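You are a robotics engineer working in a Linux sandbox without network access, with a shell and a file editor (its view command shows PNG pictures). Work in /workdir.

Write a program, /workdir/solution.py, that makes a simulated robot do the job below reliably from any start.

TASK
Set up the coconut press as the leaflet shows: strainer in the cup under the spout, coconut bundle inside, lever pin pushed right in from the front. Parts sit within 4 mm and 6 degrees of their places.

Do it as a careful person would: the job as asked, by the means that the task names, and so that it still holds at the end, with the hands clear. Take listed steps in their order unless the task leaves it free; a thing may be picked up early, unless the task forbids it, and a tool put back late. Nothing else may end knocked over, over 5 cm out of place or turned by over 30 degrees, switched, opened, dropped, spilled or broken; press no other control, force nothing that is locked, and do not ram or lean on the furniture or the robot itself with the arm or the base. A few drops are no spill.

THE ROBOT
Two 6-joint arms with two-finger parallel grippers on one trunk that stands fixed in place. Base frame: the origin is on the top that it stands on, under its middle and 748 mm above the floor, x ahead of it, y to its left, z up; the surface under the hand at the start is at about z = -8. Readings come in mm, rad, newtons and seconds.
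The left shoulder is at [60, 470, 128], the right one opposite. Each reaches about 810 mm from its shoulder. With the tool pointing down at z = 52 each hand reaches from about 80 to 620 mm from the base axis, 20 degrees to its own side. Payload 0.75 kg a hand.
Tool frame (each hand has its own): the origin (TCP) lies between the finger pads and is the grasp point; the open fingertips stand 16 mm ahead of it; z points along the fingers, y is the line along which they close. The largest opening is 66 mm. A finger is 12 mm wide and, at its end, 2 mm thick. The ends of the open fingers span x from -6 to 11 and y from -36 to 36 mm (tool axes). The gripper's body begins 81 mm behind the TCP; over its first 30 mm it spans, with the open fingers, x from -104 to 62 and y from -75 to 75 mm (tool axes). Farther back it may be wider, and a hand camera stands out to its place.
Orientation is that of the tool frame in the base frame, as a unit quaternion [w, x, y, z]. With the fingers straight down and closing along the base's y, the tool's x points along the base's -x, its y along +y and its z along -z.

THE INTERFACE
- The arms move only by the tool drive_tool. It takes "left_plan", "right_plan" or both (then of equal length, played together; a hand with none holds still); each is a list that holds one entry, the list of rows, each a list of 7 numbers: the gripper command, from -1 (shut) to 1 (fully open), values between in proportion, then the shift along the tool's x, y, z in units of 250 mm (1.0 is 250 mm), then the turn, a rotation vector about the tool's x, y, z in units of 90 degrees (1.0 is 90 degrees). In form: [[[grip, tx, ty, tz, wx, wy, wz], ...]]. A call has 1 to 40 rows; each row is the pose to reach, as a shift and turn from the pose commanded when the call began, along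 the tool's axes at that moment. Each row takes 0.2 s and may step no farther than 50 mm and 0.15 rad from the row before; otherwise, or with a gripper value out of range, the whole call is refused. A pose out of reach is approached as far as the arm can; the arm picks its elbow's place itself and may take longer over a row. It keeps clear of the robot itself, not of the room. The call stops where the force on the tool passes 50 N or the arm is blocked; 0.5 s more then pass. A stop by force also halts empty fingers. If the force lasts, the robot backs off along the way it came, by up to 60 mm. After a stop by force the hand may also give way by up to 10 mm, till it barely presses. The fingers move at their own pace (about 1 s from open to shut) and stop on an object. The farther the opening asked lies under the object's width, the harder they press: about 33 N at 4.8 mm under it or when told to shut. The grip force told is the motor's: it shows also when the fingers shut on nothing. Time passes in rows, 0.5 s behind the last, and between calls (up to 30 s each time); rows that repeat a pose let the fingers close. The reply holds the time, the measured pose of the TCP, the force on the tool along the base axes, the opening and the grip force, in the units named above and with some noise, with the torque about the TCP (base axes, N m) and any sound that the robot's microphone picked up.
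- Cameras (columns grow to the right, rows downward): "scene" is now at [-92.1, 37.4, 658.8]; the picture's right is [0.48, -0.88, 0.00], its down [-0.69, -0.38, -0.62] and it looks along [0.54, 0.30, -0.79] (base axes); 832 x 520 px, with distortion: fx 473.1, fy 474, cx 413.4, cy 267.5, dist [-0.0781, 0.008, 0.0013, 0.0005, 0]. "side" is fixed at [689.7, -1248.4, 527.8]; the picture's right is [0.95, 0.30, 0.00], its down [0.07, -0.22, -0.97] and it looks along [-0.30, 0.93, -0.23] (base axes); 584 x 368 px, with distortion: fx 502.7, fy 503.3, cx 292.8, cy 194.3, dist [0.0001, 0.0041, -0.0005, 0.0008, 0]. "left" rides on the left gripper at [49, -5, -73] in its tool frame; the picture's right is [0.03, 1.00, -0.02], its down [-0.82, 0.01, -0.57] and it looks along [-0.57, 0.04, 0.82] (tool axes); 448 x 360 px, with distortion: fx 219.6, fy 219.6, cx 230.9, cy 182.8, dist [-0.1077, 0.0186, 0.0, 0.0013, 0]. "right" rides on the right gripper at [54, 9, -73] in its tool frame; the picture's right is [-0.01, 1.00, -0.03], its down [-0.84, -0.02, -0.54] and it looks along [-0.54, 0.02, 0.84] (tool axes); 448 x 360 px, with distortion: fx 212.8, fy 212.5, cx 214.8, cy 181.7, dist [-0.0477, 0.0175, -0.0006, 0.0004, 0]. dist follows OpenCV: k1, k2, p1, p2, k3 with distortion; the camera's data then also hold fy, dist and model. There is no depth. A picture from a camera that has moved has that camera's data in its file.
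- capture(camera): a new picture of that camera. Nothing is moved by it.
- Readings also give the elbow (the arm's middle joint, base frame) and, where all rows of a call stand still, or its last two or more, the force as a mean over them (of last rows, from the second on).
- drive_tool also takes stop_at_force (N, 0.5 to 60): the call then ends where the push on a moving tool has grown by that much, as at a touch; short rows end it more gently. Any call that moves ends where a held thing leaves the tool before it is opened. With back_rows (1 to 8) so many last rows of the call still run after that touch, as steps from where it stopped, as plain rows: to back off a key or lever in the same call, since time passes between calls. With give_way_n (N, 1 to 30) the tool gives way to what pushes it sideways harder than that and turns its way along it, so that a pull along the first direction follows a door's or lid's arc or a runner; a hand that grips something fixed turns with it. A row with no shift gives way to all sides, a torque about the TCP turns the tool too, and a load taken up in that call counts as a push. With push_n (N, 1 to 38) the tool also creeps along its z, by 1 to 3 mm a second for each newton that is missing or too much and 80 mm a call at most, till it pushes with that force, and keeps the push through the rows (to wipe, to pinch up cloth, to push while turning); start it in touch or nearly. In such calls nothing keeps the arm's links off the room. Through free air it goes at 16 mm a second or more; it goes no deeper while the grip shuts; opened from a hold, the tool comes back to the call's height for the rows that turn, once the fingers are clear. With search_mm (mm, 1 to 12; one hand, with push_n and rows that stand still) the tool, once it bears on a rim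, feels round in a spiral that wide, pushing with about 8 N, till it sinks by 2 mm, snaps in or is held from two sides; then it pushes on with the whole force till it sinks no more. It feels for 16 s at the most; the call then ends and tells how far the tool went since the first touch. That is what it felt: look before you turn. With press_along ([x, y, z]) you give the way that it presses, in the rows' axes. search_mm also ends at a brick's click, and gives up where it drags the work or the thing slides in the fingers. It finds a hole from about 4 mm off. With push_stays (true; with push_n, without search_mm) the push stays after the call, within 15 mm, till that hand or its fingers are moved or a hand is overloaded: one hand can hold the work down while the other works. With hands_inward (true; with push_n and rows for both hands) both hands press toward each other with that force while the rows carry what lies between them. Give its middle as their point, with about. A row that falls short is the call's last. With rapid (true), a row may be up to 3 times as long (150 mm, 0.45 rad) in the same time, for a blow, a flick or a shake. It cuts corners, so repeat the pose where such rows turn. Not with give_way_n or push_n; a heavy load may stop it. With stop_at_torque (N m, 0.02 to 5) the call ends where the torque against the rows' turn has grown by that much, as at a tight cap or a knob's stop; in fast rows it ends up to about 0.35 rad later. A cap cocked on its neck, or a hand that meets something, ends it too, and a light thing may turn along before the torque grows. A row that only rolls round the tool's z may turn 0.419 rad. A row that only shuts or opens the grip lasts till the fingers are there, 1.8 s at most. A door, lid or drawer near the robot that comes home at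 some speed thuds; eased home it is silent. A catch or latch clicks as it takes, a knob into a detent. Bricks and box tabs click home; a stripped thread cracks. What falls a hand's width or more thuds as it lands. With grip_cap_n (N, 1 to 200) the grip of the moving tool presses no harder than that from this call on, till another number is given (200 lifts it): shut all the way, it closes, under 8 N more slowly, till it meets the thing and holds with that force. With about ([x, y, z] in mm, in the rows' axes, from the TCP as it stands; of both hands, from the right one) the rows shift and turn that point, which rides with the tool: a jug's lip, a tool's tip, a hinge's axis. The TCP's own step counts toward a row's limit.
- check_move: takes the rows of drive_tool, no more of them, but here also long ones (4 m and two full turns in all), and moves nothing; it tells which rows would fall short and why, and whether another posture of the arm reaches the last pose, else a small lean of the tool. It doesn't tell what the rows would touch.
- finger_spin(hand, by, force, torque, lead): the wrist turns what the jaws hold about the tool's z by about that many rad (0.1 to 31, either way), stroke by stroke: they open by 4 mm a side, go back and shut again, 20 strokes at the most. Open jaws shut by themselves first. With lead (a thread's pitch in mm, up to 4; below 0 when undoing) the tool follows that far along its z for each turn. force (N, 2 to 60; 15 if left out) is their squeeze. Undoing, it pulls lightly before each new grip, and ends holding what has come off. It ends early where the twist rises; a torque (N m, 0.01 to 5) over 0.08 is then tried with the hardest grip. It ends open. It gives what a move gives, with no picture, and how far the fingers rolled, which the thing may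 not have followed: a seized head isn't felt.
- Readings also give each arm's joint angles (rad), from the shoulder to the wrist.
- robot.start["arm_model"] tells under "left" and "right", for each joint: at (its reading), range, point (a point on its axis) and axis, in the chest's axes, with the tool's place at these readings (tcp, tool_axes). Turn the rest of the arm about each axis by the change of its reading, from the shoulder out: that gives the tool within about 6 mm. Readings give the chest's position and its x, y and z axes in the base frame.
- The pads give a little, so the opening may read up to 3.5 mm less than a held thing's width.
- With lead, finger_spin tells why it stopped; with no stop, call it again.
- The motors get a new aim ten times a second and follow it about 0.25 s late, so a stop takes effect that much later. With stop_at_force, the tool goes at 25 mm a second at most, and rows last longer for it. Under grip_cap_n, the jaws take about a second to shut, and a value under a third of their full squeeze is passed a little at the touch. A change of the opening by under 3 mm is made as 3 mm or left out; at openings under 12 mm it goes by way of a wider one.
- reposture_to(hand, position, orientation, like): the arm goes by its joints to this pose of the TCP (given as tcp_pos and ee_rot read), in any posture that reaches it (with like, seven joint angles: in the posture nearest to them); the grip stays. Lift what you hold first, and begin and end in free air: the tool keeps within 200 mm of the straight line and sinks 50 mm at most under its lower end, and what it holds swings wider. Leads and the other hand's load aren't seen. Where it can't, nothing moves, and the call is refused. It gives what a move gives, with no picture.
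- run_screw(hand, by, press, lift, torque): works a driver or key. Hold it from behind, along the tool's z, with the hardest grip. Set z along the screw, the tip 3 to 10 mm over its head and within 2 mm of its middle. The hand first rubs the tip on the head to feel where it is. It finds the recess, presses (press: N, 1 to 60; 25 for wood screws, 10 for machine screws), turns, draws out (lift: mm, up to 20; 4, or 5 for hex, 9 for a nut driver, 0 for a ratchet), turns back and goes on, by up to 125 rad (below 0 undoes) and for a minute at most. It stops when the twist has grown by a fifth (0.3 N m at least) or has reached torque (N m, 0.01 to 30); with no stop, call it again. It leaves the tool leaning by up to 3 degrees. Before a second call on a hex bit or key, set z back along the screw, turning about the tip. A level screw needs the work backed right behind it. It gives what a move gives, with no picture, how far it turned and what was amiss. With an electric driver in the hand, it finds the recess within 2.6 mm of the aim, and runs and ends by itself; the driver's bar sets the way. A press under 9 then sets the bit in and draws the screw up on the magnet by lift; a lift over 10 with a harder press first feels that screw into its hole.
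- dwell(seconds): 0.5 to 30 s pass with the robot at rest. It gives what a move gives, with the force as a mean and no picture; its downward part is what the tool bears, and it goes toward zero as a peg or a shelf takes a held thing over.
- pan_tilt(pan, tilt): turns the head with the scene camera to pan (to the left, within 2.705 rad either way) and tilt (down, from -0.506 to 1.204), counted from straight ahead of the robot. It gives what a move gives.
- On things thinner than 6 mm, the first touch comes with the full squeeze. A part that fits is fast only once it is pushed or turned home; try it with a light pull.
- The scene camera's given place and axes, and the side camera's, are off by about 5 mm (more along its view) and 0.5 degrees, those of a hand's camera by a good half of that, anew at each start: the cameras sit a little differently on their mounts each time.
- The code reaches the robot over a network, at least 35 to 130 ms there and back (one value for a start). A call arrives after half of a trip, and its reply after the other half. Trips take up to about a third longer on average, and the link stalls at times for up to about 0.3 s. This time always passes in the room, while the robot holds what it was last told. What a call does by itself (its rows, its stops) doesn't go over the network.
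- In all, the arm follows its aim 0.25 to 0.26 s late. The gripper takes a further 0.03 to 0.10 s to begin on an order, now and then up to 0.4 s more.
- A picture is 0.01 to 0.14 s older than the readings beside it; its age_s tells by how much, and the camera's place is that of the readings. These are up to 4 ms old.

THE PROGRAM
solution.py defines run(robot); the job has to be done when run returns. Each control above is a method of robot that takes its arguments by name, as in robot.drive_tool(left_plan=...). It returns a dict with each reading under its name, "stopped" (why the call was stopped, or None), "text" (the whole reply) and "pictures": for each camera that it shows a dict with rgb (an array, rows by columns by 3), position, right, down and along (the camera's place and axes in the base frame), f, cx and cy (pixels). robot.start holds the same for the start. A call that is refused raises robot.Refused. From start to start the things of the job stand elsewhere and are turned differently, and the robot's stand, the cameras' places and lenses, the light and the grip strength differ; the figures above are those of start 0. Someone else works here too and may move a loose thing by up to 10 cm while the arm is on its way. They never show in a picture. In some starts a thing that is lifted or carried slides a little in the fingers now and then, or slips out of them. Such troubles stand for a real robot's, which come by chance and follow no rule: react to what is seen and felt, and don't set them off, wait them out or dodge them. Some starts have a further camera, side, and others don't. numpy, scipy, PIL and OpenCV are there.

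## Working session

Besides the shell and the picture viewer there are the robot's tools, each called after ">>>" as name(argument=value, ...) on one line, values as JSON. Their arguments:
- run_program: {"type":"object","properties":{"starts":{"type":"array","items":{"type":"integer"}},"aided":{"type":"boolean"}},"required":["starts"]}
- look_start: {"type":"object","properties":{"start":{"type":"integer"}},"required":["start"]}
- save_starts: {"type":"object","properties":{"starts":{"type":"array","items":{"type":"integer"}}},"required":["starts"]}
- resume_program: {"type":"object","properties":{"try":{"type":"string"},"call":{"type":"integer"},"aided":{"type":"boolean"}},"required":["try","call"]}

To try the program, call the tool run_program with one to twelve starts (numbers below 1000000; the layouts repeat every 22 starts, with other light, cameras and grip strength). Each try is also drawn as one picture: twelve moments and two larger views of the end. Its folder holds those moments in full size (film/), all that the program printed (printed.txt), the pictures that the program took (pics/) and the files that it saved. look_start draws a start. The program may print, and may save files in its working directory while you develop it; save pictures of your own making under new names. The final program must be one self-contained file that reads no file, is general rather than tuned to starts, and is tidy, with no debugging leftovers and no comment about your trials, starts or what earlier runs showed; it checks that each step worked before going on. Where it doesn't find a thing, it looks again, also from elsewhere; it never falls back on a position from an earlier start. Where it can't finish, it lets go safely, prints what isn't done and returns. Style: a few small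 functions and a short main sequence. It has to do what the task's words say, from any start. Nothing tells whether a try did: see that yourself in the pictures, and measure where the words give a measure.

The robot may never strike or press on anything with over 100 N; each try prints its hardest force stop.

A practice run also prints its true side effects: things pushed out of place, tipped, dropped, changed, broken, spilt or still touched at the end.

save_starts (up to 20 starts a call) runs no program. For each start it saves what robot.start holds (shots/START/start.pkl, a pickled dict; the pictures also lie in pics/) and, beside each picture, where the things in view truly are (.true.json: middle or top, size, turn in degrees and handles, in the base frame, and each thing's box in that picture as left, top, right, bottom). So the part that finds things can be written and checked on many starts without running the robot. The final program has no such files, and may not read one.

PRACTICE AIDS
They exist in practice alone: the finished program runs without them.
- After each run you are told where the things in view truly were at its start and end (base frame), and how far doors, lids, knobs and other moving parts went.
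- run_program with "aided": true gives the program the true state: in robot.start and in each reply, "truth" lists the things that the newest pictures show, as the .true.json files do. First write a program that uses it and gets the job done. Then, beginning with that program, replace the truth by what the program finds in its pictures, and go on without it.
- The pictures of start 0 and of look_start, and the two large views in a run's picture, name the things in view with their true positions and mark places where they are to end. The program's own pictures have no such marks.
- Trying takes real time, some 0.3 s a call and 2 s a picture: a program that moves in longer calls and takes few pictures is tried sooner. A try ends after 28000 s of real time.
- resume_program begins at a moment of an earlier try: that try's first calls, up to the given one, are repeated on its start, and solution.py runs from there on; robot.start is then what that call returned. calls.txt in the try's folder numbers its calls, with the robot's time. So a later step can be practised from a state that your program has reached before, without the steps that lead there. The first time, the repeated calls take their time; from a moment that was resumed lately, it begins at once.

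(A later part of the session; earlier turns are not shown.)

```bash
cd /workdir; cat $(ls -d runs/* | tail -1)/dev.txt
```

```text
[35 4s] calibration 0.28 px, table -6.6 670
[35 15s] find press [334.6 169.   -6.1] -85
[35 17s] find cup [ 86.9 269.   -6.7] 0
[35 18s] find strainer [209.6 502.4  -7.5] -0
[35 20s] find pan [346.8 459.   -6.2] -64
[35 21s] find disc [411.8 357.9  -6.3] 0
[35 22s] find sleeve [503.5 529.   -5.7] 0
[35 23s] find bundle [223.7 -85.9  -4.5] 0
[35 24s] find plunger [444.1 -86.   -5.6] -0
[35 26s] find lever [178.1 226.4   6.6] -78
[35 27s] find pin [314.1 -13.2   2.7] 17
[35 28s] find bottle [ 596.  -173.    -6.1] -0
[35 28s] size 0.923 [array([-0.6,  0.1,  0.5]), array([ 0.6,  0.1, -0.3])]
[35 28s] TAKE cup left [ 87.8 265.7  38.4] tilt 0 [-80. -15. 145.   0.  50.  -5.]
[39 29s]   fit#1 cup 0.69 [-0.3  0.1 -0.4 -0.  -0.   0. ]
[44 29s]   settle 3 [ 0.3  0.5 -0.1]
[48 29s]   creep -0.2 1,-4,6 5,1,5 -0,-3,3 -1,0,-2 F [ 0. -0.  5.]
[49 29s]   shut 54.0 9.8
[51 29s]   fit#2 cup 0.63 [-1.1 -0.  -0.9 -0.1 -0.3 -0.1]
[53 29s]   fit#3 cup 0.69 [ 0.   0.  -0.1 -0.2  0.1  0. ]
[53 29s]   fit#4 whole 0.61 [-0.4  1.7  0.3  0.   0.   0.1]
[54 29s]   settle 1 [-0.3 -0.7 -0.8]
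[55 29s]   fit#5 cup 0.71 [ 0.  -0.  -0.   0.   0.  -0.1]
[55 29s]   fit#6 whole 0.56 [ 0.1 -0.  -0.3  0.  -0.  -0.1]
[56 29s]   settle 1 [-0.3  0.1 -0.4]
[59 29s]   creep 0.4 -3,1,-3 5,-0,5 2,2,4 F [1. 2. 7.]
[65 29s]   creep -0.3 -2,-7,-17 -1,-8,-9 3,5,-10 5,-3,3 F [ 1. -0. -5.]
[68 29s]   fit#7 whole 0.59 [ 1.5 -0.3 -0.3  0.  -0.   0.1]
[68 29s]   fit#8 cup 0.66 [ 0.1 -0.1  1.6 -0.2 -0.1 -0. ]
[68 30s] TAKE strainer left [215.3 502.4  20.1] tilt 12 [  8. -11. 148.   2.  56.   7.]
[71 30s]   fit#9 strainer 0.67 [ 0.2  0.9  2.9  0.  -0.   0. ]
[75 30s]   settle 2 [-0.1 -0.6 -0.3]
[78 30s]   creep 0.2 -2,-0,5 -15,-10,-7 2,-1,2 F [-2. -0.  2.]
[79 30s]   shut 54.6 9.7
[81 30s]   fit#10 strainer 0.54 [-0.5 -0.2  0.5 -0.  -0.8 -0. ]
[83 30s]   fit#11 strainer 0.55 [-0.5  0.1  1.   0.1  0.   0. ]
[83 30s]   fit#12 whole 0.55 [-1.2 -0.4  0.5  0.  -0.  -0. ]
[86 30s]   settle 3 [ 0.8  0.7 -0.2]
[87 30s]   fit#13 strainer 0.55 [ 0.  0. -0. -0. -0.  0.]
[87 31s]   fit#14 whole 0.53 [ 0.2 -0.3 -0.5  0.   0.   0. ]
[90 31s]   settle 3 [-0.1  0.4  0.1]
[94 31s]   creep -0.1 2,0,11 -1,3,5 5,-4,2 -5,3,-2 F [ 2. -1.  3.]
[99 31s]   creep 0.2 -9,1,-6 4,-3,3 0,3,-2 F [ 2. -1. -3.]
[102 31s]   fit#15 whole 0.58 [-0.8  0.4  0.5  0.   0.  -0.1]
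[102 31s]   fit#16 strainer 0.65 [-0.8 -0.2 -0.2  0.2 -0.2  0. ]
[102 32s] TAKE pan left [353.2 499.9  18.6] tilt 0 [  5.   4. 128.   0.  48.   9.]
[105 32s]   fit#17 pan 0.61 [-0.5  1.3  0.6 -0.   0.   0.6]
[110 32s]   settle 3 [ 0.2 -0.1  0.3]
[113 32s]   creep -1.0 13,-0,5 4,-1,3 -5,-2,-10 F [ 1. -1.  4.]
[114 32s]   shut 2.7 32.9
[116 32s]   fit#18 pan 0.55 [-0.3  0.1  1.4  1.1 -0.5  2. ]
[118 32s]   fit#19 pan 0.60 [-0.5  0.4 -1.3 -0.6  0.1  0.9]
[118 32s]   fit#20 whole 0.60 [ 1.1 -0.3 -1.   0.  -0.  -0. ]
[119 32s]   settle 1 [ 0.3 -0.4 -1.1]
[120 32s]   fit#21 pan 0.60 [ 0.1  0.1 -0.2 -0.1  0.  -0.1]
[120 32s]   fit#22 whole 0.59 [-0.3  0.2 -0.4 -0.   0.   0.1]
[121 32s]   settle 1 [-0.2 -0.3  0.4]
[128 32s]   creep 1.5 -3,-3,8 4,2,-4 11,-4,17 11,-4,17 11,-4,15 11,-4,15 11,-4,15 F [-2.  2. 10.]
[133 32s]   creep -0.4 -2,2,-5 -3,2,-6 -2,2,4 F [ 1. -1. -4.]
[136 33s]   fit#23 whole 0.58 [-0.   0.3  0.4 -0.  -0.   0.1]
[136 33s]   fit#24 pan 0.69 [ 0.9  0.7  1.8  0.3 -0.4 -0.2]
[136 33s] Traceback (most recent call last):
  File "solution.py", line 1163, in run
    try: _run(_Count(robot))
         ~~~~^^^^^^^^^^^^^^^
  File "solution.py", line 1102, in run
    take(rig, name, hand, tool)
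    ~~~~^^^^^^^^^^^^^^^^^^^^^^^
  File "solution.py", line 1118, in new
    if before: before(*a,**k)
               ~~~~~~^^^^^^^^
  File "solution.py", line 1135, in <lambda>
    _wrap(globals(),'take',None,lambda g,n,h,t:(_save(g,n),dbg('TAKE',n,h.side,t[:3,3],'tilt %.0f'%(180-tilt_of(t)),h.joints_at(t).round())))
                                                                        ^^^^^^
AttributeError: 'NoneType' object has no attribute 'side'

[136 33s] END
```

```bash
cd /workdir && wc -l src/*.py dev/*.py && cat dev/build.sh
```

```text
   154 src/a_geometry.py
    65 src/b_things.py
    63 src/c_arm.py
   185 src/d_views.py
    55 src/e_fit.py
    72 src/f_find.py
   122 src/g_hand.py
    86 src/h_plan.py
   139 src/i_bench.py
   163 src/j_task.py
    20 dev/design.py
    35 dev/errfit.py
    15 dev/f1.py
    29 dev/fing.py
    22 dev/fr.py
    20 dev/g1.py
     7 dev/g2.py
    10 dev/g3.py
    13 dev/g4.py
    61 dev/hook.py
    44 dev/load.py
    16 dev/m1.py
    20 dev/m2.py
    17 dev/m3.py
    16 dev/m4.py
    56 dev/measure.py
    24 dev/servo_sim.py
    73 dev/sfm.py
     9 dev/t.py
    25 dev/tri.py
     9 dev/truth.py
    14 dev/x1.py
    10 dev/x2.py
    48 dev/x3.py
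    22 dev/x4.py
    16 dev/x5.py
    41 dev/xlib.py
  1796 total
#!/bin/bash
# build.sh [state.pkl] : solution.py with the dev hook; with a state file, for resume_program
cd /workdir; cat src/*.py dev/hook.py > solution.py
[ -n "$1" ] && printf '\ndef survey(g): _restore(g,"%s")\n' "$(realpath $1)" >> solution.py
python -m py_compile solution.py
```

```bash
cd /workdir && cat src/a_geometry.py src/b_things.py src/c_arm.py
```

```text
import itertools
from typing import NamedTuple

import cv2
import numpy as np
from scipy import ndimage, sparse
from scipy.sparse.csgraph import connected_components
from scipy.spatial import ConvexHull
from scipy.spatial.transform import Rotation

inv, norm = np.linalg.inv, np.linalg.norm
RANDOM = np.random.default_rng(0)
UP = np.array([0, 0, 1.0])


# ---------------------------------------------------------------- poses and solids (mm, degrees)

def shift(x=0.0, y=0.0, z=0.0):
    pose = np.eye(4)
    pose[:3, 3] = x, y, z
    return pose


def turn(x=0.0, y=0.0, z=0.0):
    """The rotation by a rotation vector."""
    pose = np.eye(4)
    pose[:3, :3] = cv2.Rodrigues(np.radians([x, y, z], dtype=float))[0]
    return pose


def turn_of(pose):
    return Rotation.from_matrix(pose[:3, :3]).as_rotvec(degrees=True)


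def nudged(pose, step):
    """The pose shifted by step[:3] and turned by step[3:6], along its own axes."""
    return pose @ shift(*step[:3]) @ turn(*step[3:6])


def step_between(start, end):
    relative = inv(start) @ end
    return np.r_[relative[:3, 3], turn_of(relative)]


def carry(pose, points):
    return np.asarray(points, float) @ pose[:3, :3].T + pose[:3, 3]


def unit(vectors):
    return vectors / (norm(vectors, axis=-1, keepdims=True) + 1e-12)


def heading(vector):
    return np.degrees(np.arctan2(vector[1], vector[0]))


def tilt_of(pose):
    return np.degrees(np.arccos(np.clip(pose[2, 2], -1, 1)))


class Lathe:
    """A solid of revolution about the z axis of `at`; its (r, z) outline runs anticlockwise."""

    def __init__(self, outline, at=np.eye(4)):
        self.at, self.back = at, inv(at)
        self.corners = np.array(outline, float)
        self.sides = np.roll(self.corners, -1, 0) - self.corners
        self.normals = unit(self.sides[:, ::-1] * [1, -1])
        (_, self.low), (self.radius, self.high) = self.corners.min(0), self.corners.max(0)
        angles = np.radians(np.arange(0, 360, 15))
        self.hull = carry(at, [(r * np.cos(a), r * np.sin(a), z) for r, z in outline for a in angles])

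    def distance(self, points):
        """Signed distance to the enclosing cylinder."""
        p = carry(self.back, points)
        out = np.hypot(p[..., 0], p[..., 1]) - self.radius
        over = np.maximum(p[..., 2] - self.high, self.low - p[..., 2])
        return np.where((out > 0) & (over > 0), np.hypot(out, over), np.maximum(out, over))

    def hides(self, points, eye):
        p = carry(self.back, points)[:, None]
        ray = carry(self.back, eye) - p
        (r, z), (dr, dz) = self.corners.T, self.sides.T + [[0], [1e-3]]
        base, slope = r * dz + (p[..., 2] - z) * dr, ray[..., 2] * dr
        a = dz ** 2 * (ray[..., :2] ** 2).sum(-1) - slope ** 2 + 1e-12
        b = dz ** 2 * (ray * p)[..., :2].sum(-1) - base * slope
        square = b * b - a * (dz ** 2 * (p[..., :2] ** 2).sum(-1) - base ** 2)
        t = (np.sqrt(np.abs(square)) * [[[1]], [[-1]]] - b) / a
        hit = p + t[..., None] * ray
        along = (np.hypot(hit[..., 0], hit[..., 1]) - r) * dr + (hit[..., 2] - z) * dz
        on_side = (along > 0) & (along < dr ** 2 + dz ** 2) & ((base + slope * t) * dz > 0)
        return ((square >= 0) & (t > 0) & (t < 1) & on_side).any((0, 2))

    def edges(self, eye, pitch):
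        """Rims and silhouettes: points, tangents and outward directions."""
        eye = carry(self.back, eye)
        rows = []
        before = np.roll(self.normals, 1, 0)
        for (r, z), side, normal, last in zip(self.corners, self.sides, self.normals, before):
            if r > 0 and normal @ last < 0.85:
                angles = np.linspace(0, 2 * np.pi, max(12, int(2 * np.pi * r / pitch)), endpoint=False)
                rows += [(a, r, z, 0, 0, 1, *unit(normal + last)) for a in angles]
            facing = (normal[0] * r + normal[1] * (z - eye[2])) / (normal[0] * norm(eye[:2]) + 1e-9)
            if normal[0] > 0 and abs(facing) < 1:
                count = int(norm(side) / pitch + 0.5)
                for sign, k in itertools.product((1, -1), range(count)):
                    angle = np.arctan2(eye[1], eye[0]) + sign * np.arccos(facing)
                    rows.append((angle, *((r, z) + side * (k + 0.5) / count), *unit(side), 0, *normal))
        a, r, z, t_r, t_z, t_round, n_r, n_z = np.reshape(rows, (-1, 8)).T
        c, s = np.cos(a), np.sin(a)
        tangents = np.c_[t_r * c - t_round * s, t_r * s + t_round * c, t_z]
        axes = self.at[:3, :3].T
        return carry(self.at, np.c_[r * c, r * s, z]), tangents @ axes, np.c_[n_r * c, n_r * s, n_z] @ axes


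class Block:
    """The convex hull of some corners."""

    def __init__(self, corners):
        self.hull = np.array(corners, float)
        shell = ConvexHull(self.hull)
        normals = shell.equations[:, :3]
        self.planes = np.unique(shell.equations.round(6), axis=0)
        self.creases = [(*self.hull[np.delete(shell.simplices[i], k)], unit(normals[i] + normals[j]))
                        for i, row in enumerate(shell.neighbors) for k, j in enumerate(row)
                        if i < j and normals[i] @ normals[j] < 0.85]

    def heights(self, points):
        return points @ self.planes[:, :3].T + self.planes[:, 3]

    def distance(self, points):
        return self.heights(points).max(-1)

    def hides(self, points, eye):
        near = self.heights(points)
        drop = near - self.heights(eye) + 1e-12
        enter = np.where(drop > 0, near / drop, 0).max(1)
        leave = np.where(drop < 0, near / drop, 1).min(1)
        return enter < leave

    def edges(self, eye, pitch):
        rows = []
        for a, b, outward in self.creases:
            count = int(norm(b - a) / pitch)
            rows += [(a + (b - a) * (k + 0.5) / count, unit(b - a), outward) for k in range(count)]
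        return np.reshape(rows, (-1, 3, 3)).transpose(1, 0, 2)


def box(xs, ys, zs):
    return Block(list(itertools.product(xs, ys, zs)))


def rod(radius, low, high, at=np.eye(4)):
    return Lathe([(0, low), (radius, low), (radius, high), (0, high)], at)


# ---------------------------------------------------------------- the press and its parts, at nominal size

def marking(radius, at):
    return Lathe([(0, 0), (radius, 0), (0, 0.05)], at)


def hexagon(radius, xs):
    return Block([(x, radius * np.cos(a), radius * np.sin(a)) for x in xs for a in np.radians(range(0, 360, 60))])


SHAPES = {
    "press": [box((-145, 140), (-60, 60), (0, 22)), box((82, 132), (-11.8, 11.8), (22, 174)),
              Lathe([(28, 22), (31, 22), (31, 28), (28, 28)], shift(-98.3)),
              Lathe([(0, 22), (41, 22), (36, 28), (36, 70), (53, 84), (53, 99), (49, 99), (49, 92), (0, 92)]),
              box((105, 132), (-11.8, 11.8), (174, 203.5)), box((120.8, 132), (-11.8, 11.8), (203.5, 226)),
              *[box((82, 132), (11.8 * k, 17.8 * k), (133.5, 233)) for k in (1, -1)],
              *[marking(4.5, shift(100.3, 17.8 * k, 218) @ turn(x=-90 * k)) for k in (1, -1)],
              *[marking(4.3, shift(x, y, 22.5)) for x in (-133, 128) for y in (-48, 48)]],
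    "cup": [Lathe([(0, 0), (25.7, 0), (29.5, 48), (27.4, 48), (23.5, 4), (0, 4)])],
    "strainer": [Lathe([(0, 0), (23.5, 0), (26, 11), (29, 11), (29, 24), (26.8, 24), (20, 2), (0, 2)])],
    "pan": [Lathe([(0, 0), (46, 0), (46, 22), (43.5, 22), (43.5, 4), (0, 4)]), rod(3.6, 4, 10),
            box((-88, -45), (-9.7, 9.7), (0, 11))],
    "disc": [Lathe([(4.8, 0), (29, 0), (29, 12), (4.8, 12)])],
    "sleeve": [Lathe([(30.2, 0), (32.4, 0), (32.4, 75), (30.2, 75)])],
    "bundle": [Lathe([(0, 0), (20, 0), (26, 7), (27.3, 17), (25.7, 30), (22, 36), (12, 38), (0, 38)]),
               marking(6.5, shift(z=39.6)), marking(8, shift(z=39.5))],
    "plunger": [Lathe([(0, 0), (29, 0), (29, 20), (16, 20), (16, 55.5), (0, 55.5)])],
    "lever": [box((60, 210), (-11, 11), (-14, 14)), rod(8.6, -75, 60, turn(y=90)),
              *[marking(4.6, shift(190, 11 * k) @ turn(x=-90 * k)) for k in (1, -1)]],
    "pin": [hexagon(11, (-13, 13)), Lathe([(0, 13), (3.5, 13), (3.5, 53), (2, 57), (0, 57)], turn(y=90))],
    "bottle": [Lathe([(0, 0), (30, 0), (30, 135), (24, 158), (13, 176), (13, 180), (15, 180), (15, 202), (0, 202)])],
}


class Thing:
    """Some solids at a pose and a size."""

    def __init__(self, solids, pose=np.eye(4), size=1.0):
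        self.solids, self.pose, self.size = solids, pose, size
        self.frame = pose @ np.diag([size, size, size, 1])
        self.back = inv(self.frame)
        self.hull = carry(self.frame, np.vstack([solid.hull for solid in solids]))

    @property
    def place(self):
        return self.pose[:3, 3]

    def at(self, pose, growth=0.0):
        return Thing(self.solids, pose, self.size * (1 + growth))

    def distance(self, points):
        local = carry(self.back, points)
        return self.size * np.min([solid.distance(local) for solid in self.solids], 0)

    def hides(self, points, eye):
        return ~unhidden(carry(self.back, points), carry(self.back, eye), self.solids)

    def edges(self, eye, pitch):
        """The edges that the thing doesn't hide itself."""
        eye = carry(self.back, eye)
        points, tangents, outward = np.concatenate([solid.edges(eye, pitch) for solid in self.solids], 1)
        seen = unhidden(points + 0.3 * outward, eye, self.solids)
        return carry(self.frame, points[seen]), *np.array([tangents[seen], outward[seen]]) @ self.pose[:3, :3].T


# ---------------------------------------------------------------- the arms' kinematics

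SHOULDERS = {"left": np.array([60.0, 470, 128]), "right": np.array([60.0, -470, 128])}
UPPER_ARM, FOREARM, WRIST_TO_TCP, CRANK = 305.94, 300.0, 200.0, 11.31
JOINT_RANGE = np.array([[-170, -98, 36, -100, 18, -164], [170, 66, 172, 100, 121, 164]])
JOINT_SIGNS = {"left": np.array([-1, 1, 1, -1, 1, -1]), "right": np.ones(6)}


def pointing(yaw, pitch=0.0, roll=0.0):
    """Fingers down, the camera facing along `yaw`; with `pitch` the fingertips lean that way too."""
    return turn(z=yaw) @ turn(x=roll) @ turn(y=180 - pitch)


def links(side, joints):
    """The frames of the upper arm, the forearm and the tool, each with z along it."""
    waist, shoulder, elbow, roll, pitch, spin = joints
    upper = shift(*SHOULDERS[side]) @ turn(z=waist) @ turn(y=shoulder + CRANK)
    fore = upper @ shift(z=UPPER_ARM) @ turn(y=elbow - CRANK)
    return upper, fore, fore @ shift(z=FOREARM) @ turn(z=roll) @ turn(y=pitch) @ turn(z=spin) @ shift(z=WRIST_TO_TCP)


def joints_for(side, tool):
    """The joint angles for a tool pose; the arm is stretched straight if that is too far."""
    wrist = tool[:3, 3] - WRIST_TO_TCP * tool[:3, 2] - SHOULDERS[side]
    bend = np.arccos(np.clip((wrist @ wrist - UPPER_ARM ** 2 - FOREARM ** 2) / (2 * UPPER_ARM * FOREARM), -1, 1))
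    lean = heading([wrist[2], norm(wrist[:2])]) - heading([UPPER_ARM + FOREARM * np.cos(bend), FOREARM * np.sin(bend)])
    waist, bend = heading(wrist), np.degrees(bend)
    m = (turn(z=waist) @ turn(y=lean + bend)).T @ tool
    return np.array([waist, lean - CRANK, bend + CRANK, heading(m[:, 2]), tilt_of(m), heading([-m[2, 0], m[2, 1]])])


def sag(joints):
    """How far the joints give under the arm's weight."""
    upper, fore = np.sin(np.radians([joints[1] + CRANK, joints[1] + joints[2]]))
    return np.array([0, 0.7 * upper + 0.55 * fore, 0.3 * fore, 0, 0, 0])


def play(joints):
    """How far the joints trail their aim for friction."""
    return np.array([0.12, 0.1 + 0.6 * abs(sag(joints)[1]), 0.38, 0.15, 0.15, 0.12])


def finger(sections):
    return Block([(x, y, z) for z, xs, ys in sections for x in xs for y in ys])


FINGERTIP = finger([(16, (-1.5, 8.4), (0, 1)), (-14, (-11.8, 14.1), (2.8, 15.7))])
FINGER = finger([(16.5, (-3, 10), (-0.5, 2.5)), (-47, (-31, 32), (-0.5, 27)), (-62, (-31, 32), (-0.5, 29))])
PAD = np.array([3.5, 0, 11])
PALM = [box((-33, 33), (-75, 75), (-103, -64)), box((-27, 27), (-24, 24), (-140, -103)),
        box((-104, -52), (-23, 23), (-150, -96)), box((-60, -27), (-12, 12), (-145, -110)),
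        box((33, 68), (-18, 18), (-95, -66))]
ARM = [(0, 40, 0, UPPER_ARM), (1, 25, 0, 150), (1, 48, 150, FOREARM + 10), (2, 42, -WRIST_TO_TCP, -150)]


def fingers(tool, width, shape=FINGER):
    return [Block(carry(tool, (shape.hull + [0, width / 2, 0]) * [1, sign, 1])) for sign in (1, -1)]


def arm_solids(frames):
    return [Thing(PALM, frames[2])] + [rod(*measures, frames[k]) for k, *measures in ARM]
```

```bash
cd /workdir && cat src/d_views.py src/e_fit.py src/f_find.py
```

```text
# ---------------------------------------------------------------- pictures

class View:
    """One picture, with the pose that the robot tells for it and the calibrated pose."""

    def __init__(self, camera, picture, joints):
        self.camera, self.joints = camera, joints
        self.rgb = np.asarray(picture["rgb"])
        self.image = cv2.GaussianBlur(self.rgb.astype(np.float32), (0, 0), 0.6)
        self.focal = np.array([picture["f"], picture.get("fy", picture["f"])])
        self.centre = np.array([picture["cx"], picture["cy"]])
        self.distortion = np.array(picture.get("dist", np.zeros(5)), float)
        self.told = shift(*picture["position"])
        self.told[:3, :3] = Rotation.from_matrix(np.c_[picture["right"], picture["down"], picture["along"]]).as_matrix()
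        self.pose = self.told
        self.robot_solids = []

    @property
    def eye(self):
        return self.pose[:3, 3]

    def project(self, points):
        """Pixels of points, and whether they lie within the picture."""
        local = (points - self.eye) @ self.pose[:3, :3]
        depth = np.maximum(local[..., 2], 1)
        x, y = np.clip(local[..., 0] / depth, -2, 2), np.clip(local[..., 1] / depth, -2, 2)
        k1, k2, p1, p2, k3 = self.distortion
        rr = x * x + y * y
        gain = 1 + rr * (k1 + rr * (k2 + rr * k3)) + 2 * (p1 * y + p2 * x)
        pixels = np.stack([x * gain + p2 * rr, y * gain + p1 * rr], -1) * self.focal + self.centre
        framed = ((pixels > 2) & (pixels < np.array(self.rgb.shape[1::-1]) - 3)).all(-1)
        return pixels, framed & (depth > 1) & (rr < 2.5)

    def sees(self, points, others=()):
        seen = self.project(points)[1]
        seen[seen] = unhidden(points[seen], self.eye, [*self.robot_solids, *others])
        return seen

    def sample(self, pixels, method=cv2.INTER_CUBIC):
        return cv2.remap(self.image, pixels.astype(np.float32), None, method, borderMode=cv2.BORDER_REPLICATE)

    def features(self):
        """SIFT features off the robot: their rays in the camera's axes, and their descriptors."""
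        sift = cv2.SIFT_create(1500, contrastThreshold=0.008, enable_precise_upscale=True)
        keys, descriptors = sift.detectAndCompute(cv2.cvtColor(self.rgb, cv2.COLOR_RGB2GRAY), None)
        if not keys:
            return np.zeros((0, 3)), np.zeros((0, 128), np.float32)
        flat = (np.array([[key.pt] for key in keys]) - self.centre) / self.focal
        flat = cv2.undistortPointsIter(flat, np.eye(3), self.distortion, None, None, (3, 30, 1e-6))
        rays = np.c_[flat[:, 0], np.ones(len(keys))]
        far = carry(self.pose, rays * (700 if self.camera == "scene" else 120))
        keep = self.sees(far)
        return rays[keep], np.sqrt(descriptors / descriptors.sum(1, keepdims=True))[keep]


def unhidden(points, eye, solids):
    free = np.ones(len(points), bool)
    rays = unit(points - eye)
    for solid in solids:
        middle = solid.hull.mean(0)
        near = free & (norm(np.cross(middle - eye, rays), axis=1) < norm(solid.hull - middle, axis=1).max())
        if near.any():
            free[near] = ~solid.hides(points[near], eye)
    return free


class Calibration:
    """The errors of the camera mounts, joints and arm bases, by bundle adjustment over some pictures."""

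    FIRST = {"left": 0, "right": 15, "scene": 30}
    SPREAD = np.r_[np.tile(np.r_[[3] * 3, [0.3] * 3, 1.5, 1, 1, [3] * 3, 5, 5, 2], 2), 6, 6, 8, [0.5] * 12, 1000]

    def __init__(self):
        self.values, self.mounts = np.zeros(len(self.SPREAD)), {}
        self.views, self.features, self.pairs, self.points = [], [], [], np.zeros((0, 3))

    @property
    def table(self):
        return self.values[-1]

    def errors(self, camera, change=0.0):
        """Those of the mount, the joints and the base."""
        return np.split(self.values[self.FIRST[camera]:][:15] + change, [6, 12])

    def correct(self, view, change=0.0):
        mount, offsets, base = self.errors(view.camera, change)
        if view.joints is None:
            return nudged(view.told, mount)
        told = self.mounts.setdefault(view.camera, inv(links(view.camera, view.joints)[2]) @ view.told)
        return shift(*base) @ links(view.camera, view.joints + offsets)[2] @ nudged(told, mount)

    def add(self, view):
        """Matches a picture's features with those of the earlier pictures."""
        rays, descriptors = view.features()
        firsts = np.cumsum([0] + [len(r) for r, _ in self.features])
        for other, (other_rays, other_descriptors), first in zip(self.views, self.features, firsts):
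            if min(len(rays), len(other_rays)) < 20 or norm(view.eye - other.eye) < 15:
                continue
            unlike = 1 - descriptors @ other_descriptors.T
            best, two = unlike.argmin(1), np.partition(unlike, 1, axis=1)
            planes = np.cross(unit(rays) @ view.pose[:3, :3].T, unit(other_rays[best]) @ other.pose[:3, :3].T)
            mine = np.flatnonzero((two[:, 0] < 0.6 * two[:, 1]) & (unlike.argmin(0)[best] == np.arange(len(best)))
                                  & (abs(planes @ unit(view.eye - other.eye)) < 0.25))
            if len(mine) >= 12:
                agree = cv2.findEssentialMat(rays[mine, :2], other_rays[best[mine], :2], np.eye(3), threshold=0.005)[1]
                if agree is not None and agree.sum() >= 12:
                    mine = mine[agree.ravel() > 0]
                    self.pairs += list(zip(firsts[-1] + mine, first + best[mine]))
        self.views.append(view)
        self.features.append((rays, descriptors))

    def tracks(self):
        """For each sighting of a feature seen thrice: its view, its point and its ray."""
        rays = np.vstack([r for r, _ in self.features])
        views = np.repeat(np.arange(len(self.views)), [len(r) for r, _ in self.features])
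        graph = sparse.coo_matrix((np.ones(len(self.pairs)), tuple(np.transpose(self.pairs))), (len(rays),) * 2)
        labels = connected_components(graph, directed=False)[1]
        sightings = np.bincount(labels)
        distinct = np.bincount(np.unique(np.c_[labels, views], axis=0)[:, 0])
        keep = ((sightings >= 3) & (sightings == distinct))[labels]
        return views[keep], np.unique(labels[keep], return_inverse=True)[1], rays[keep]

    def solve(self, tolerances):
        """One Gauss-Newton step for each tolerance (pixels); returns the median error."""
        which, point, rays = self.tracks()
        per_point = sparse.csr_matrix((np.ones(len(point)), (point, np.arange(len(point)))))
        focal = np.array([view.focal[0] for view in self.views])[which]

        def total(blocks):
            return (per_point @ blocks.reshape(len(point), -1)).reshape(-1, *blocks.shape[1:])

        weight = np.ones(len(point))
        for tolerance in tolerances:
            poses = np.array([view.pose for view in self.views])[which]
            axes, eyes = poses[:, :3, :3], poses[:, :3, 3]
            lines = axes @ unit(rays)[..., None]
            across = (np.eye(3) - lines * lines.mT) * weight[:, None, None]
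            across += 1e-7 * np.eye(3) * weight[:, None, None]
            points = np.linalg.solve(total(across), total(across @ eyes[..., None]))[..., 0]
            local = ((points[point] - eyes)[:, None] @ axes)[:, 0]
            depth = np.maximum(local[:, 2], 30)
            error = (local[:, :2] / depth[:, None] - rays[:, :2]) * focal[:, None]
            trust = (local[:, 2] > 60) / (1 + (norm(error, axis=1) / tolerance) ** 2) / tolerance ** 2 + 1e-9
            weight = trust * (focal / depth) ** 2
            lens = (np.eye(2, 3) - rays[:, :2, None] * [0, 0, 1]) * np.sqrt(weight)[:, None, None]
            by_values = np.concatenate([-lens, np.cross(lens, local[:, None])], 2) @ self.slopes()[which]
            by_point = lens @ axes.mT
            error = (error * np.sqrt(trust)[:, None])[..., None]
            self.step(points, by_values, error, total(by_point.mT @ by_point), total(by_point.mT @ by_values),
                      total(by_point.mT @ error), tolerance)
        miss = norm(error[..., 0], axis=1) / np.sqrt(trust)
        sure = np.linalg.eigvalsh(total(by_point.mT @ by_point))[:, 0] > 0.03
        self.points = points[sure & (per_point @ (miss > 1.2) == 0)]
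        return np.median(miss)

    def slopes(self):
        """How each view's pose changes with the values (mm and radians, in its own axes)."""
        slopes = np.zeros((len(self.views), 6, len(self.values)))
        for slope, view in zip(slopes, self.views):
            for k, change in enumerate(np.eye(15) * 0.01, self.FIRST[view.camera]):
                slope[:, k] = step_between(view.pose, self.correct(view, change)) * 100
        slopes[:, 3:] *= np.pi / 180
        return slopes

    def step(self, points, by_values, error, point_point, point_values, point_error, tolerance):
        """Eliminates the points from the normal equations; those near the table's top are held level."""
        heights = points[abs(points[:, 2] + 5) < 30, 2]
        if tolerance >= 1 and len(heights):
            self.values[-1] = np.median(heights)
        above = points[:, 2] - self.table
        level = (tolerance <= 1) * (abs(above) < 4) / (1 + above ** 2)
        point_point[:, 2, 2] += level
        point_values[:, 2, -1] -= level
        point_error[:, 2, 0] += level * above
        flat = by_values.reshape(-1, len(self.values))
        matrix = flat.T @ flat + np.diag(self.SPREAD ** -2.0)
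        vector = flat.T @ error.ravel() + self.values / self.SPREAD ** 2
        matrix[-1, -1] += level.sum()
        vector[-1] -= level @ above
        share = point_values.mT @ inv(point_point + 1e-7 * np.eye(3))
        self.values -= np.linalg.solve(matrix - (share @ point_values).sum(0), vector - (share @ point_error).sum(0)[:, 0])
        for view in self.views:
            view.pose = self.correct(view)


# ---------------------------------------------------------------- fitting a thing's edges to pictures

OFFSETS = np.arange(-160, 161) * 0.25


def edge_evidence(view, thing, others, pivot):
    """For each visible edge point: where the picture has edges across it, and how it moves with the pose."""
    pitch = norm(thing.hull.mean(0) - view.eye) / view.focal[0] * 3
    points, tangents, _ = thing.edges(view.eye, max(pitch, np.ptp(thing.hull, axis=0).max() / 60))
    seen = view.sees(points, others)
    if seen.sum() < 5:
        return np.zeros((0, len(OFFSETS)), np.float32), np.zeros((0, 7))
    points, tangents = points[seen], tangents[seen]
    pixels = view.project(points)[0]
    along = unit(view.project(points + 0.1 * tangents)[0] - pixels)
    across = along[:, ::-1] * [1, -1]
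    by_shift = np.stack([((view.project(points + 0.1 * axis)[0] - pixels) * across).sum(1) * 10 for axis in pivot[:3, :3].T], 1)
    arms = carry(inv(pivot), points)
    slopes = np.c_[by_shift, np.radians(np.cross(arms, by_shift)), (arms * by_shift).sum(1)]
    line = pixels[:, None] + OFFSETS[:, None] * across[:, None]
    before, middle, after = (view.sample(line + k * along[:, None]) for k in (-1.2, 0, 1.2))
    rise = norm(ndimage.correlate1d(before + middle + after, [-1, -1, 0, 0, 0, 1, 1], 1), axis=2) / 7.5
    clean = np.maximum(rise - 0.5 * norm(after - before, axis=2) - 1, 0)
    return (rise == ndimage.maximum_filter1d(rise, 7, 1)) * clean / (clean + 4), slopes


def fit(thing, views, spread, others=(), pivot=None):
    """The thing moved onto its edges, and the share of them that the pictures confirm.

    `spread` tells how far it may be off: along and about the axes of `pivot`, and in relative size.
    """
    spread = np.r_[spread, np.zeros(7 - len(spread))] + 1e-9
    pivot = thing.pose if pivot is None else pivot
    total, width, support = np.zeros(7), spread, 0.0
    for _ in range(3):
        peaks, slopes = map(np.vstack, zip(*[edge_evidence(view, thing, others, pivot) for view in views]))
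        if len(peaks) < 12:
            return thing, 0.0
        step, rows = np.zeros(7), np.arange(len(peaks), dtype=np.float32)
        trials = RANDOM.normal(size=(500, 7)) * width
        for _ in range(7):
            blur = np.clip(0.4 * (trials @ slopes[::5].T).std(0).mean(), 0.6, 2.5)
            ridge = cv2.GaussianBlur(peaks, (0, 1), 4 * blur) * 10 * blur
            columns = ((trials @ slopes.T - OFFSETS[0]) * 4).astype(np.float32)
            shares = cv2.remap(np.minimum(ridge, 1).astype(np.float32), columns, rows + 0 * columns, cv2.INTER_LINEAR).mean(1)
            best = np.argsort(0.004 * (((total + trials) / spread) ** 2).sum(1) - shares)[:25]
            step, support = trials[best[:10]].mean(0), shares[best[0]]
            mixes = RANDOM.normal(size=(225, 25)) / 4.5
            trials = np.vstack([trials[best], step + mixes @ (trials[best] - step)])
        moved = nudged(pivot, step)
        thing, pivot = thing.at(moved @ inv(pivot) @ thing.pose, step[6]), moved
        total, width = total + step, width * 0.4
    return thing, support


# ---------------------------------------------------------------- finding things on the table

# Log red/green, log blue/green and log green, less those of the table; the radius and height of that patch.
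TINTS = {"press": (0.3, -0.05, -0.55, 30, 92), "cup": (-0.06, 0.15, -0.04, 24, 44), "strainer": (-0.53, -0.08, -0.2, 24, 22),
         "pan": (-0.08, 0.22, 0.1, 35, 15), "disc": (0.14, -0.5, 0.1, 22, 12), "sleeve": (-0.03, 0.07, -0.9, 24, 75),
         "bundle": (-0.04, 0.18, 0.36, 19, 32), "plunger": (0.15, -0.3, -0.35, 15, 20), "lever": (0.65, 0, -0.42, 5, 0),
         "pin": (0.15, -0.85, -0.23, 7, 0), "bottle": (0.3, 0.8, -0.9, 10, 191)}


def tint_of(rgb):
    return np.log(np.maximum(rgb, 0) + 8) @ np.array([[1, 0, 0], [-1, -1, 1], [0, 1, 0]], np.float32)


class Sweep:
    """Pictures laid onto level planes over the table: what lies in such a plane agrees between them."""

    CELL = 2.0

    def __init__(self, views, table, table_tints, low, high):
        self.views, self.table, self.table_tints, self.planes = views, table, table_tints, {}
        self.corner, self.counts = low, 5 * (np.subtract(high, low) / self.CELL // 5).astype(int)

    def plane(self, height):
        """The mean edge direction (at twice its angle) and the mean tint at this height."""
        level = int(round(height / 5))
        if level not in self.planes:
            xs, ys = (corner + self.CELL * np.arange(2, cells, 5) for corner, cells in zip(self.corner, self.counts))
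            grid = np.stack(np.meshgrid(xs, ys, self.table + 5 * level, indexing="ij"), -1)[:, :, 0]
            edges, tints, count = 0, 0, 0.01
            for view in self.views:
                laid = view.sample(cv2.resize(view.project(grid)[0], self.counts[::-1]), cv2.INTER_LINEAR)
                seen = view.sees(grid.reshape(-1, 3)).reshape(grid.shape[:2])
                seen = cv2.resize(seen.astype(np.float32), self.counts[::-1]) > 0.9
                slope = ((cv2.Sobel(laid, -1, 0, 1) + 1j * cv2.Sobel(laid, -1, 1, 0)) ** 2) @ np.ones(3, np.float32)
                edges, count = edges + seen * slope / (abs(slope) + 2500), count + seen
                tints = tints + seen[..., None] * (tint_of(laid) - self.table_tints[view.camera])
            self.planes[level] = (edges / (count + 0.7)).astype(np.complex64), (tints / count[..., None]).astype(np.float32)
        return self.planes[level]

    def agreement(self, cells, points, tangents):
        """How well a shape's level edges match, with its origin at each of the cells."""
        steps = np.round(points[:, :2] / self.CELL).astype(int) @ [self.counts[1], 1]
        turns = -(tangents @ [1, -1j, 0]) ** 2
        return sum((self.plane(z)[0].take(cells + step, mode="wrap") * np.complex64(t)).real
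                   for z, step, t in zip(points[:, 2], steps, turns)) / max(len(points), 1)

    def guesses(self, name, thing, allowed):
        """The likeliest poses of a thing that rests as it does now; `allowed` tells for places if it may be there."""
        *tint, radius, height = TINTS[name]
        thing = thing.at(shift(*-thing.place[:2], -thing.hull[:, 2].min()) @ thing.pose)
        points, tangents, _ = thing.edges(np.array([1.0, 1, 5000]), 5)
        level = np.flatnonzero(abs(tangents[:, 2]) < 0.3)
        level = RANDOM.permutation(level)[:100]
        points, tangents = points[level], tangents[level]
        rings = abs((points * tangents)[:, :2].sum(1)) < 0.01
        cells = np.flatnonzero(allowed(self.places(np.arange(self.counts.prod()))))
        patches = cv2.blur(self.plane(carry(thing.frame, [0, 0, height])[2])[1], (radius, radius)).reshape(-1, 3)[cells]
        likeness = 0.3 / (1 + (((patches - tint) / [0.2, 0.45, 0.45]) ** 2).sum(1))
        best = np.argsort(-likeness - (rings.sum() > 10) * self.agreement(cells, points[rings], tangents[rings]))[:3000]
        cells, likeness = cells[best], likeness[best]
        yaws = [0] if rings.all() else np.arange(0, 360, 250 / norm(points[:, :2], axis=1).max())
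        scores = np.array([self.agreement(cells, carry(turn(z=yaw), points), carry(turn(z=yaw), tangents)) for yaw in yaws])
        yaws, scores, places = np.take(yaws, scores.argmax(0)), scores.max(0) + likeness, self.places(cells)
        while scores.max() > 0.25:
            k = scores.argmax()
            yield thing.at(shift(*places[k]) @ turn(z=yaws[k]) @ thing.pose), scores[k], likeness[k]
            scores[norm(places - places[k], axis=1) < 25] = 0

    def places(self, cells):
        return np.c_[np.transpose(np.unravel_index(cells, self.counts)) * self.CELL + self.corner, np.full(len(cells), self.table)]
```

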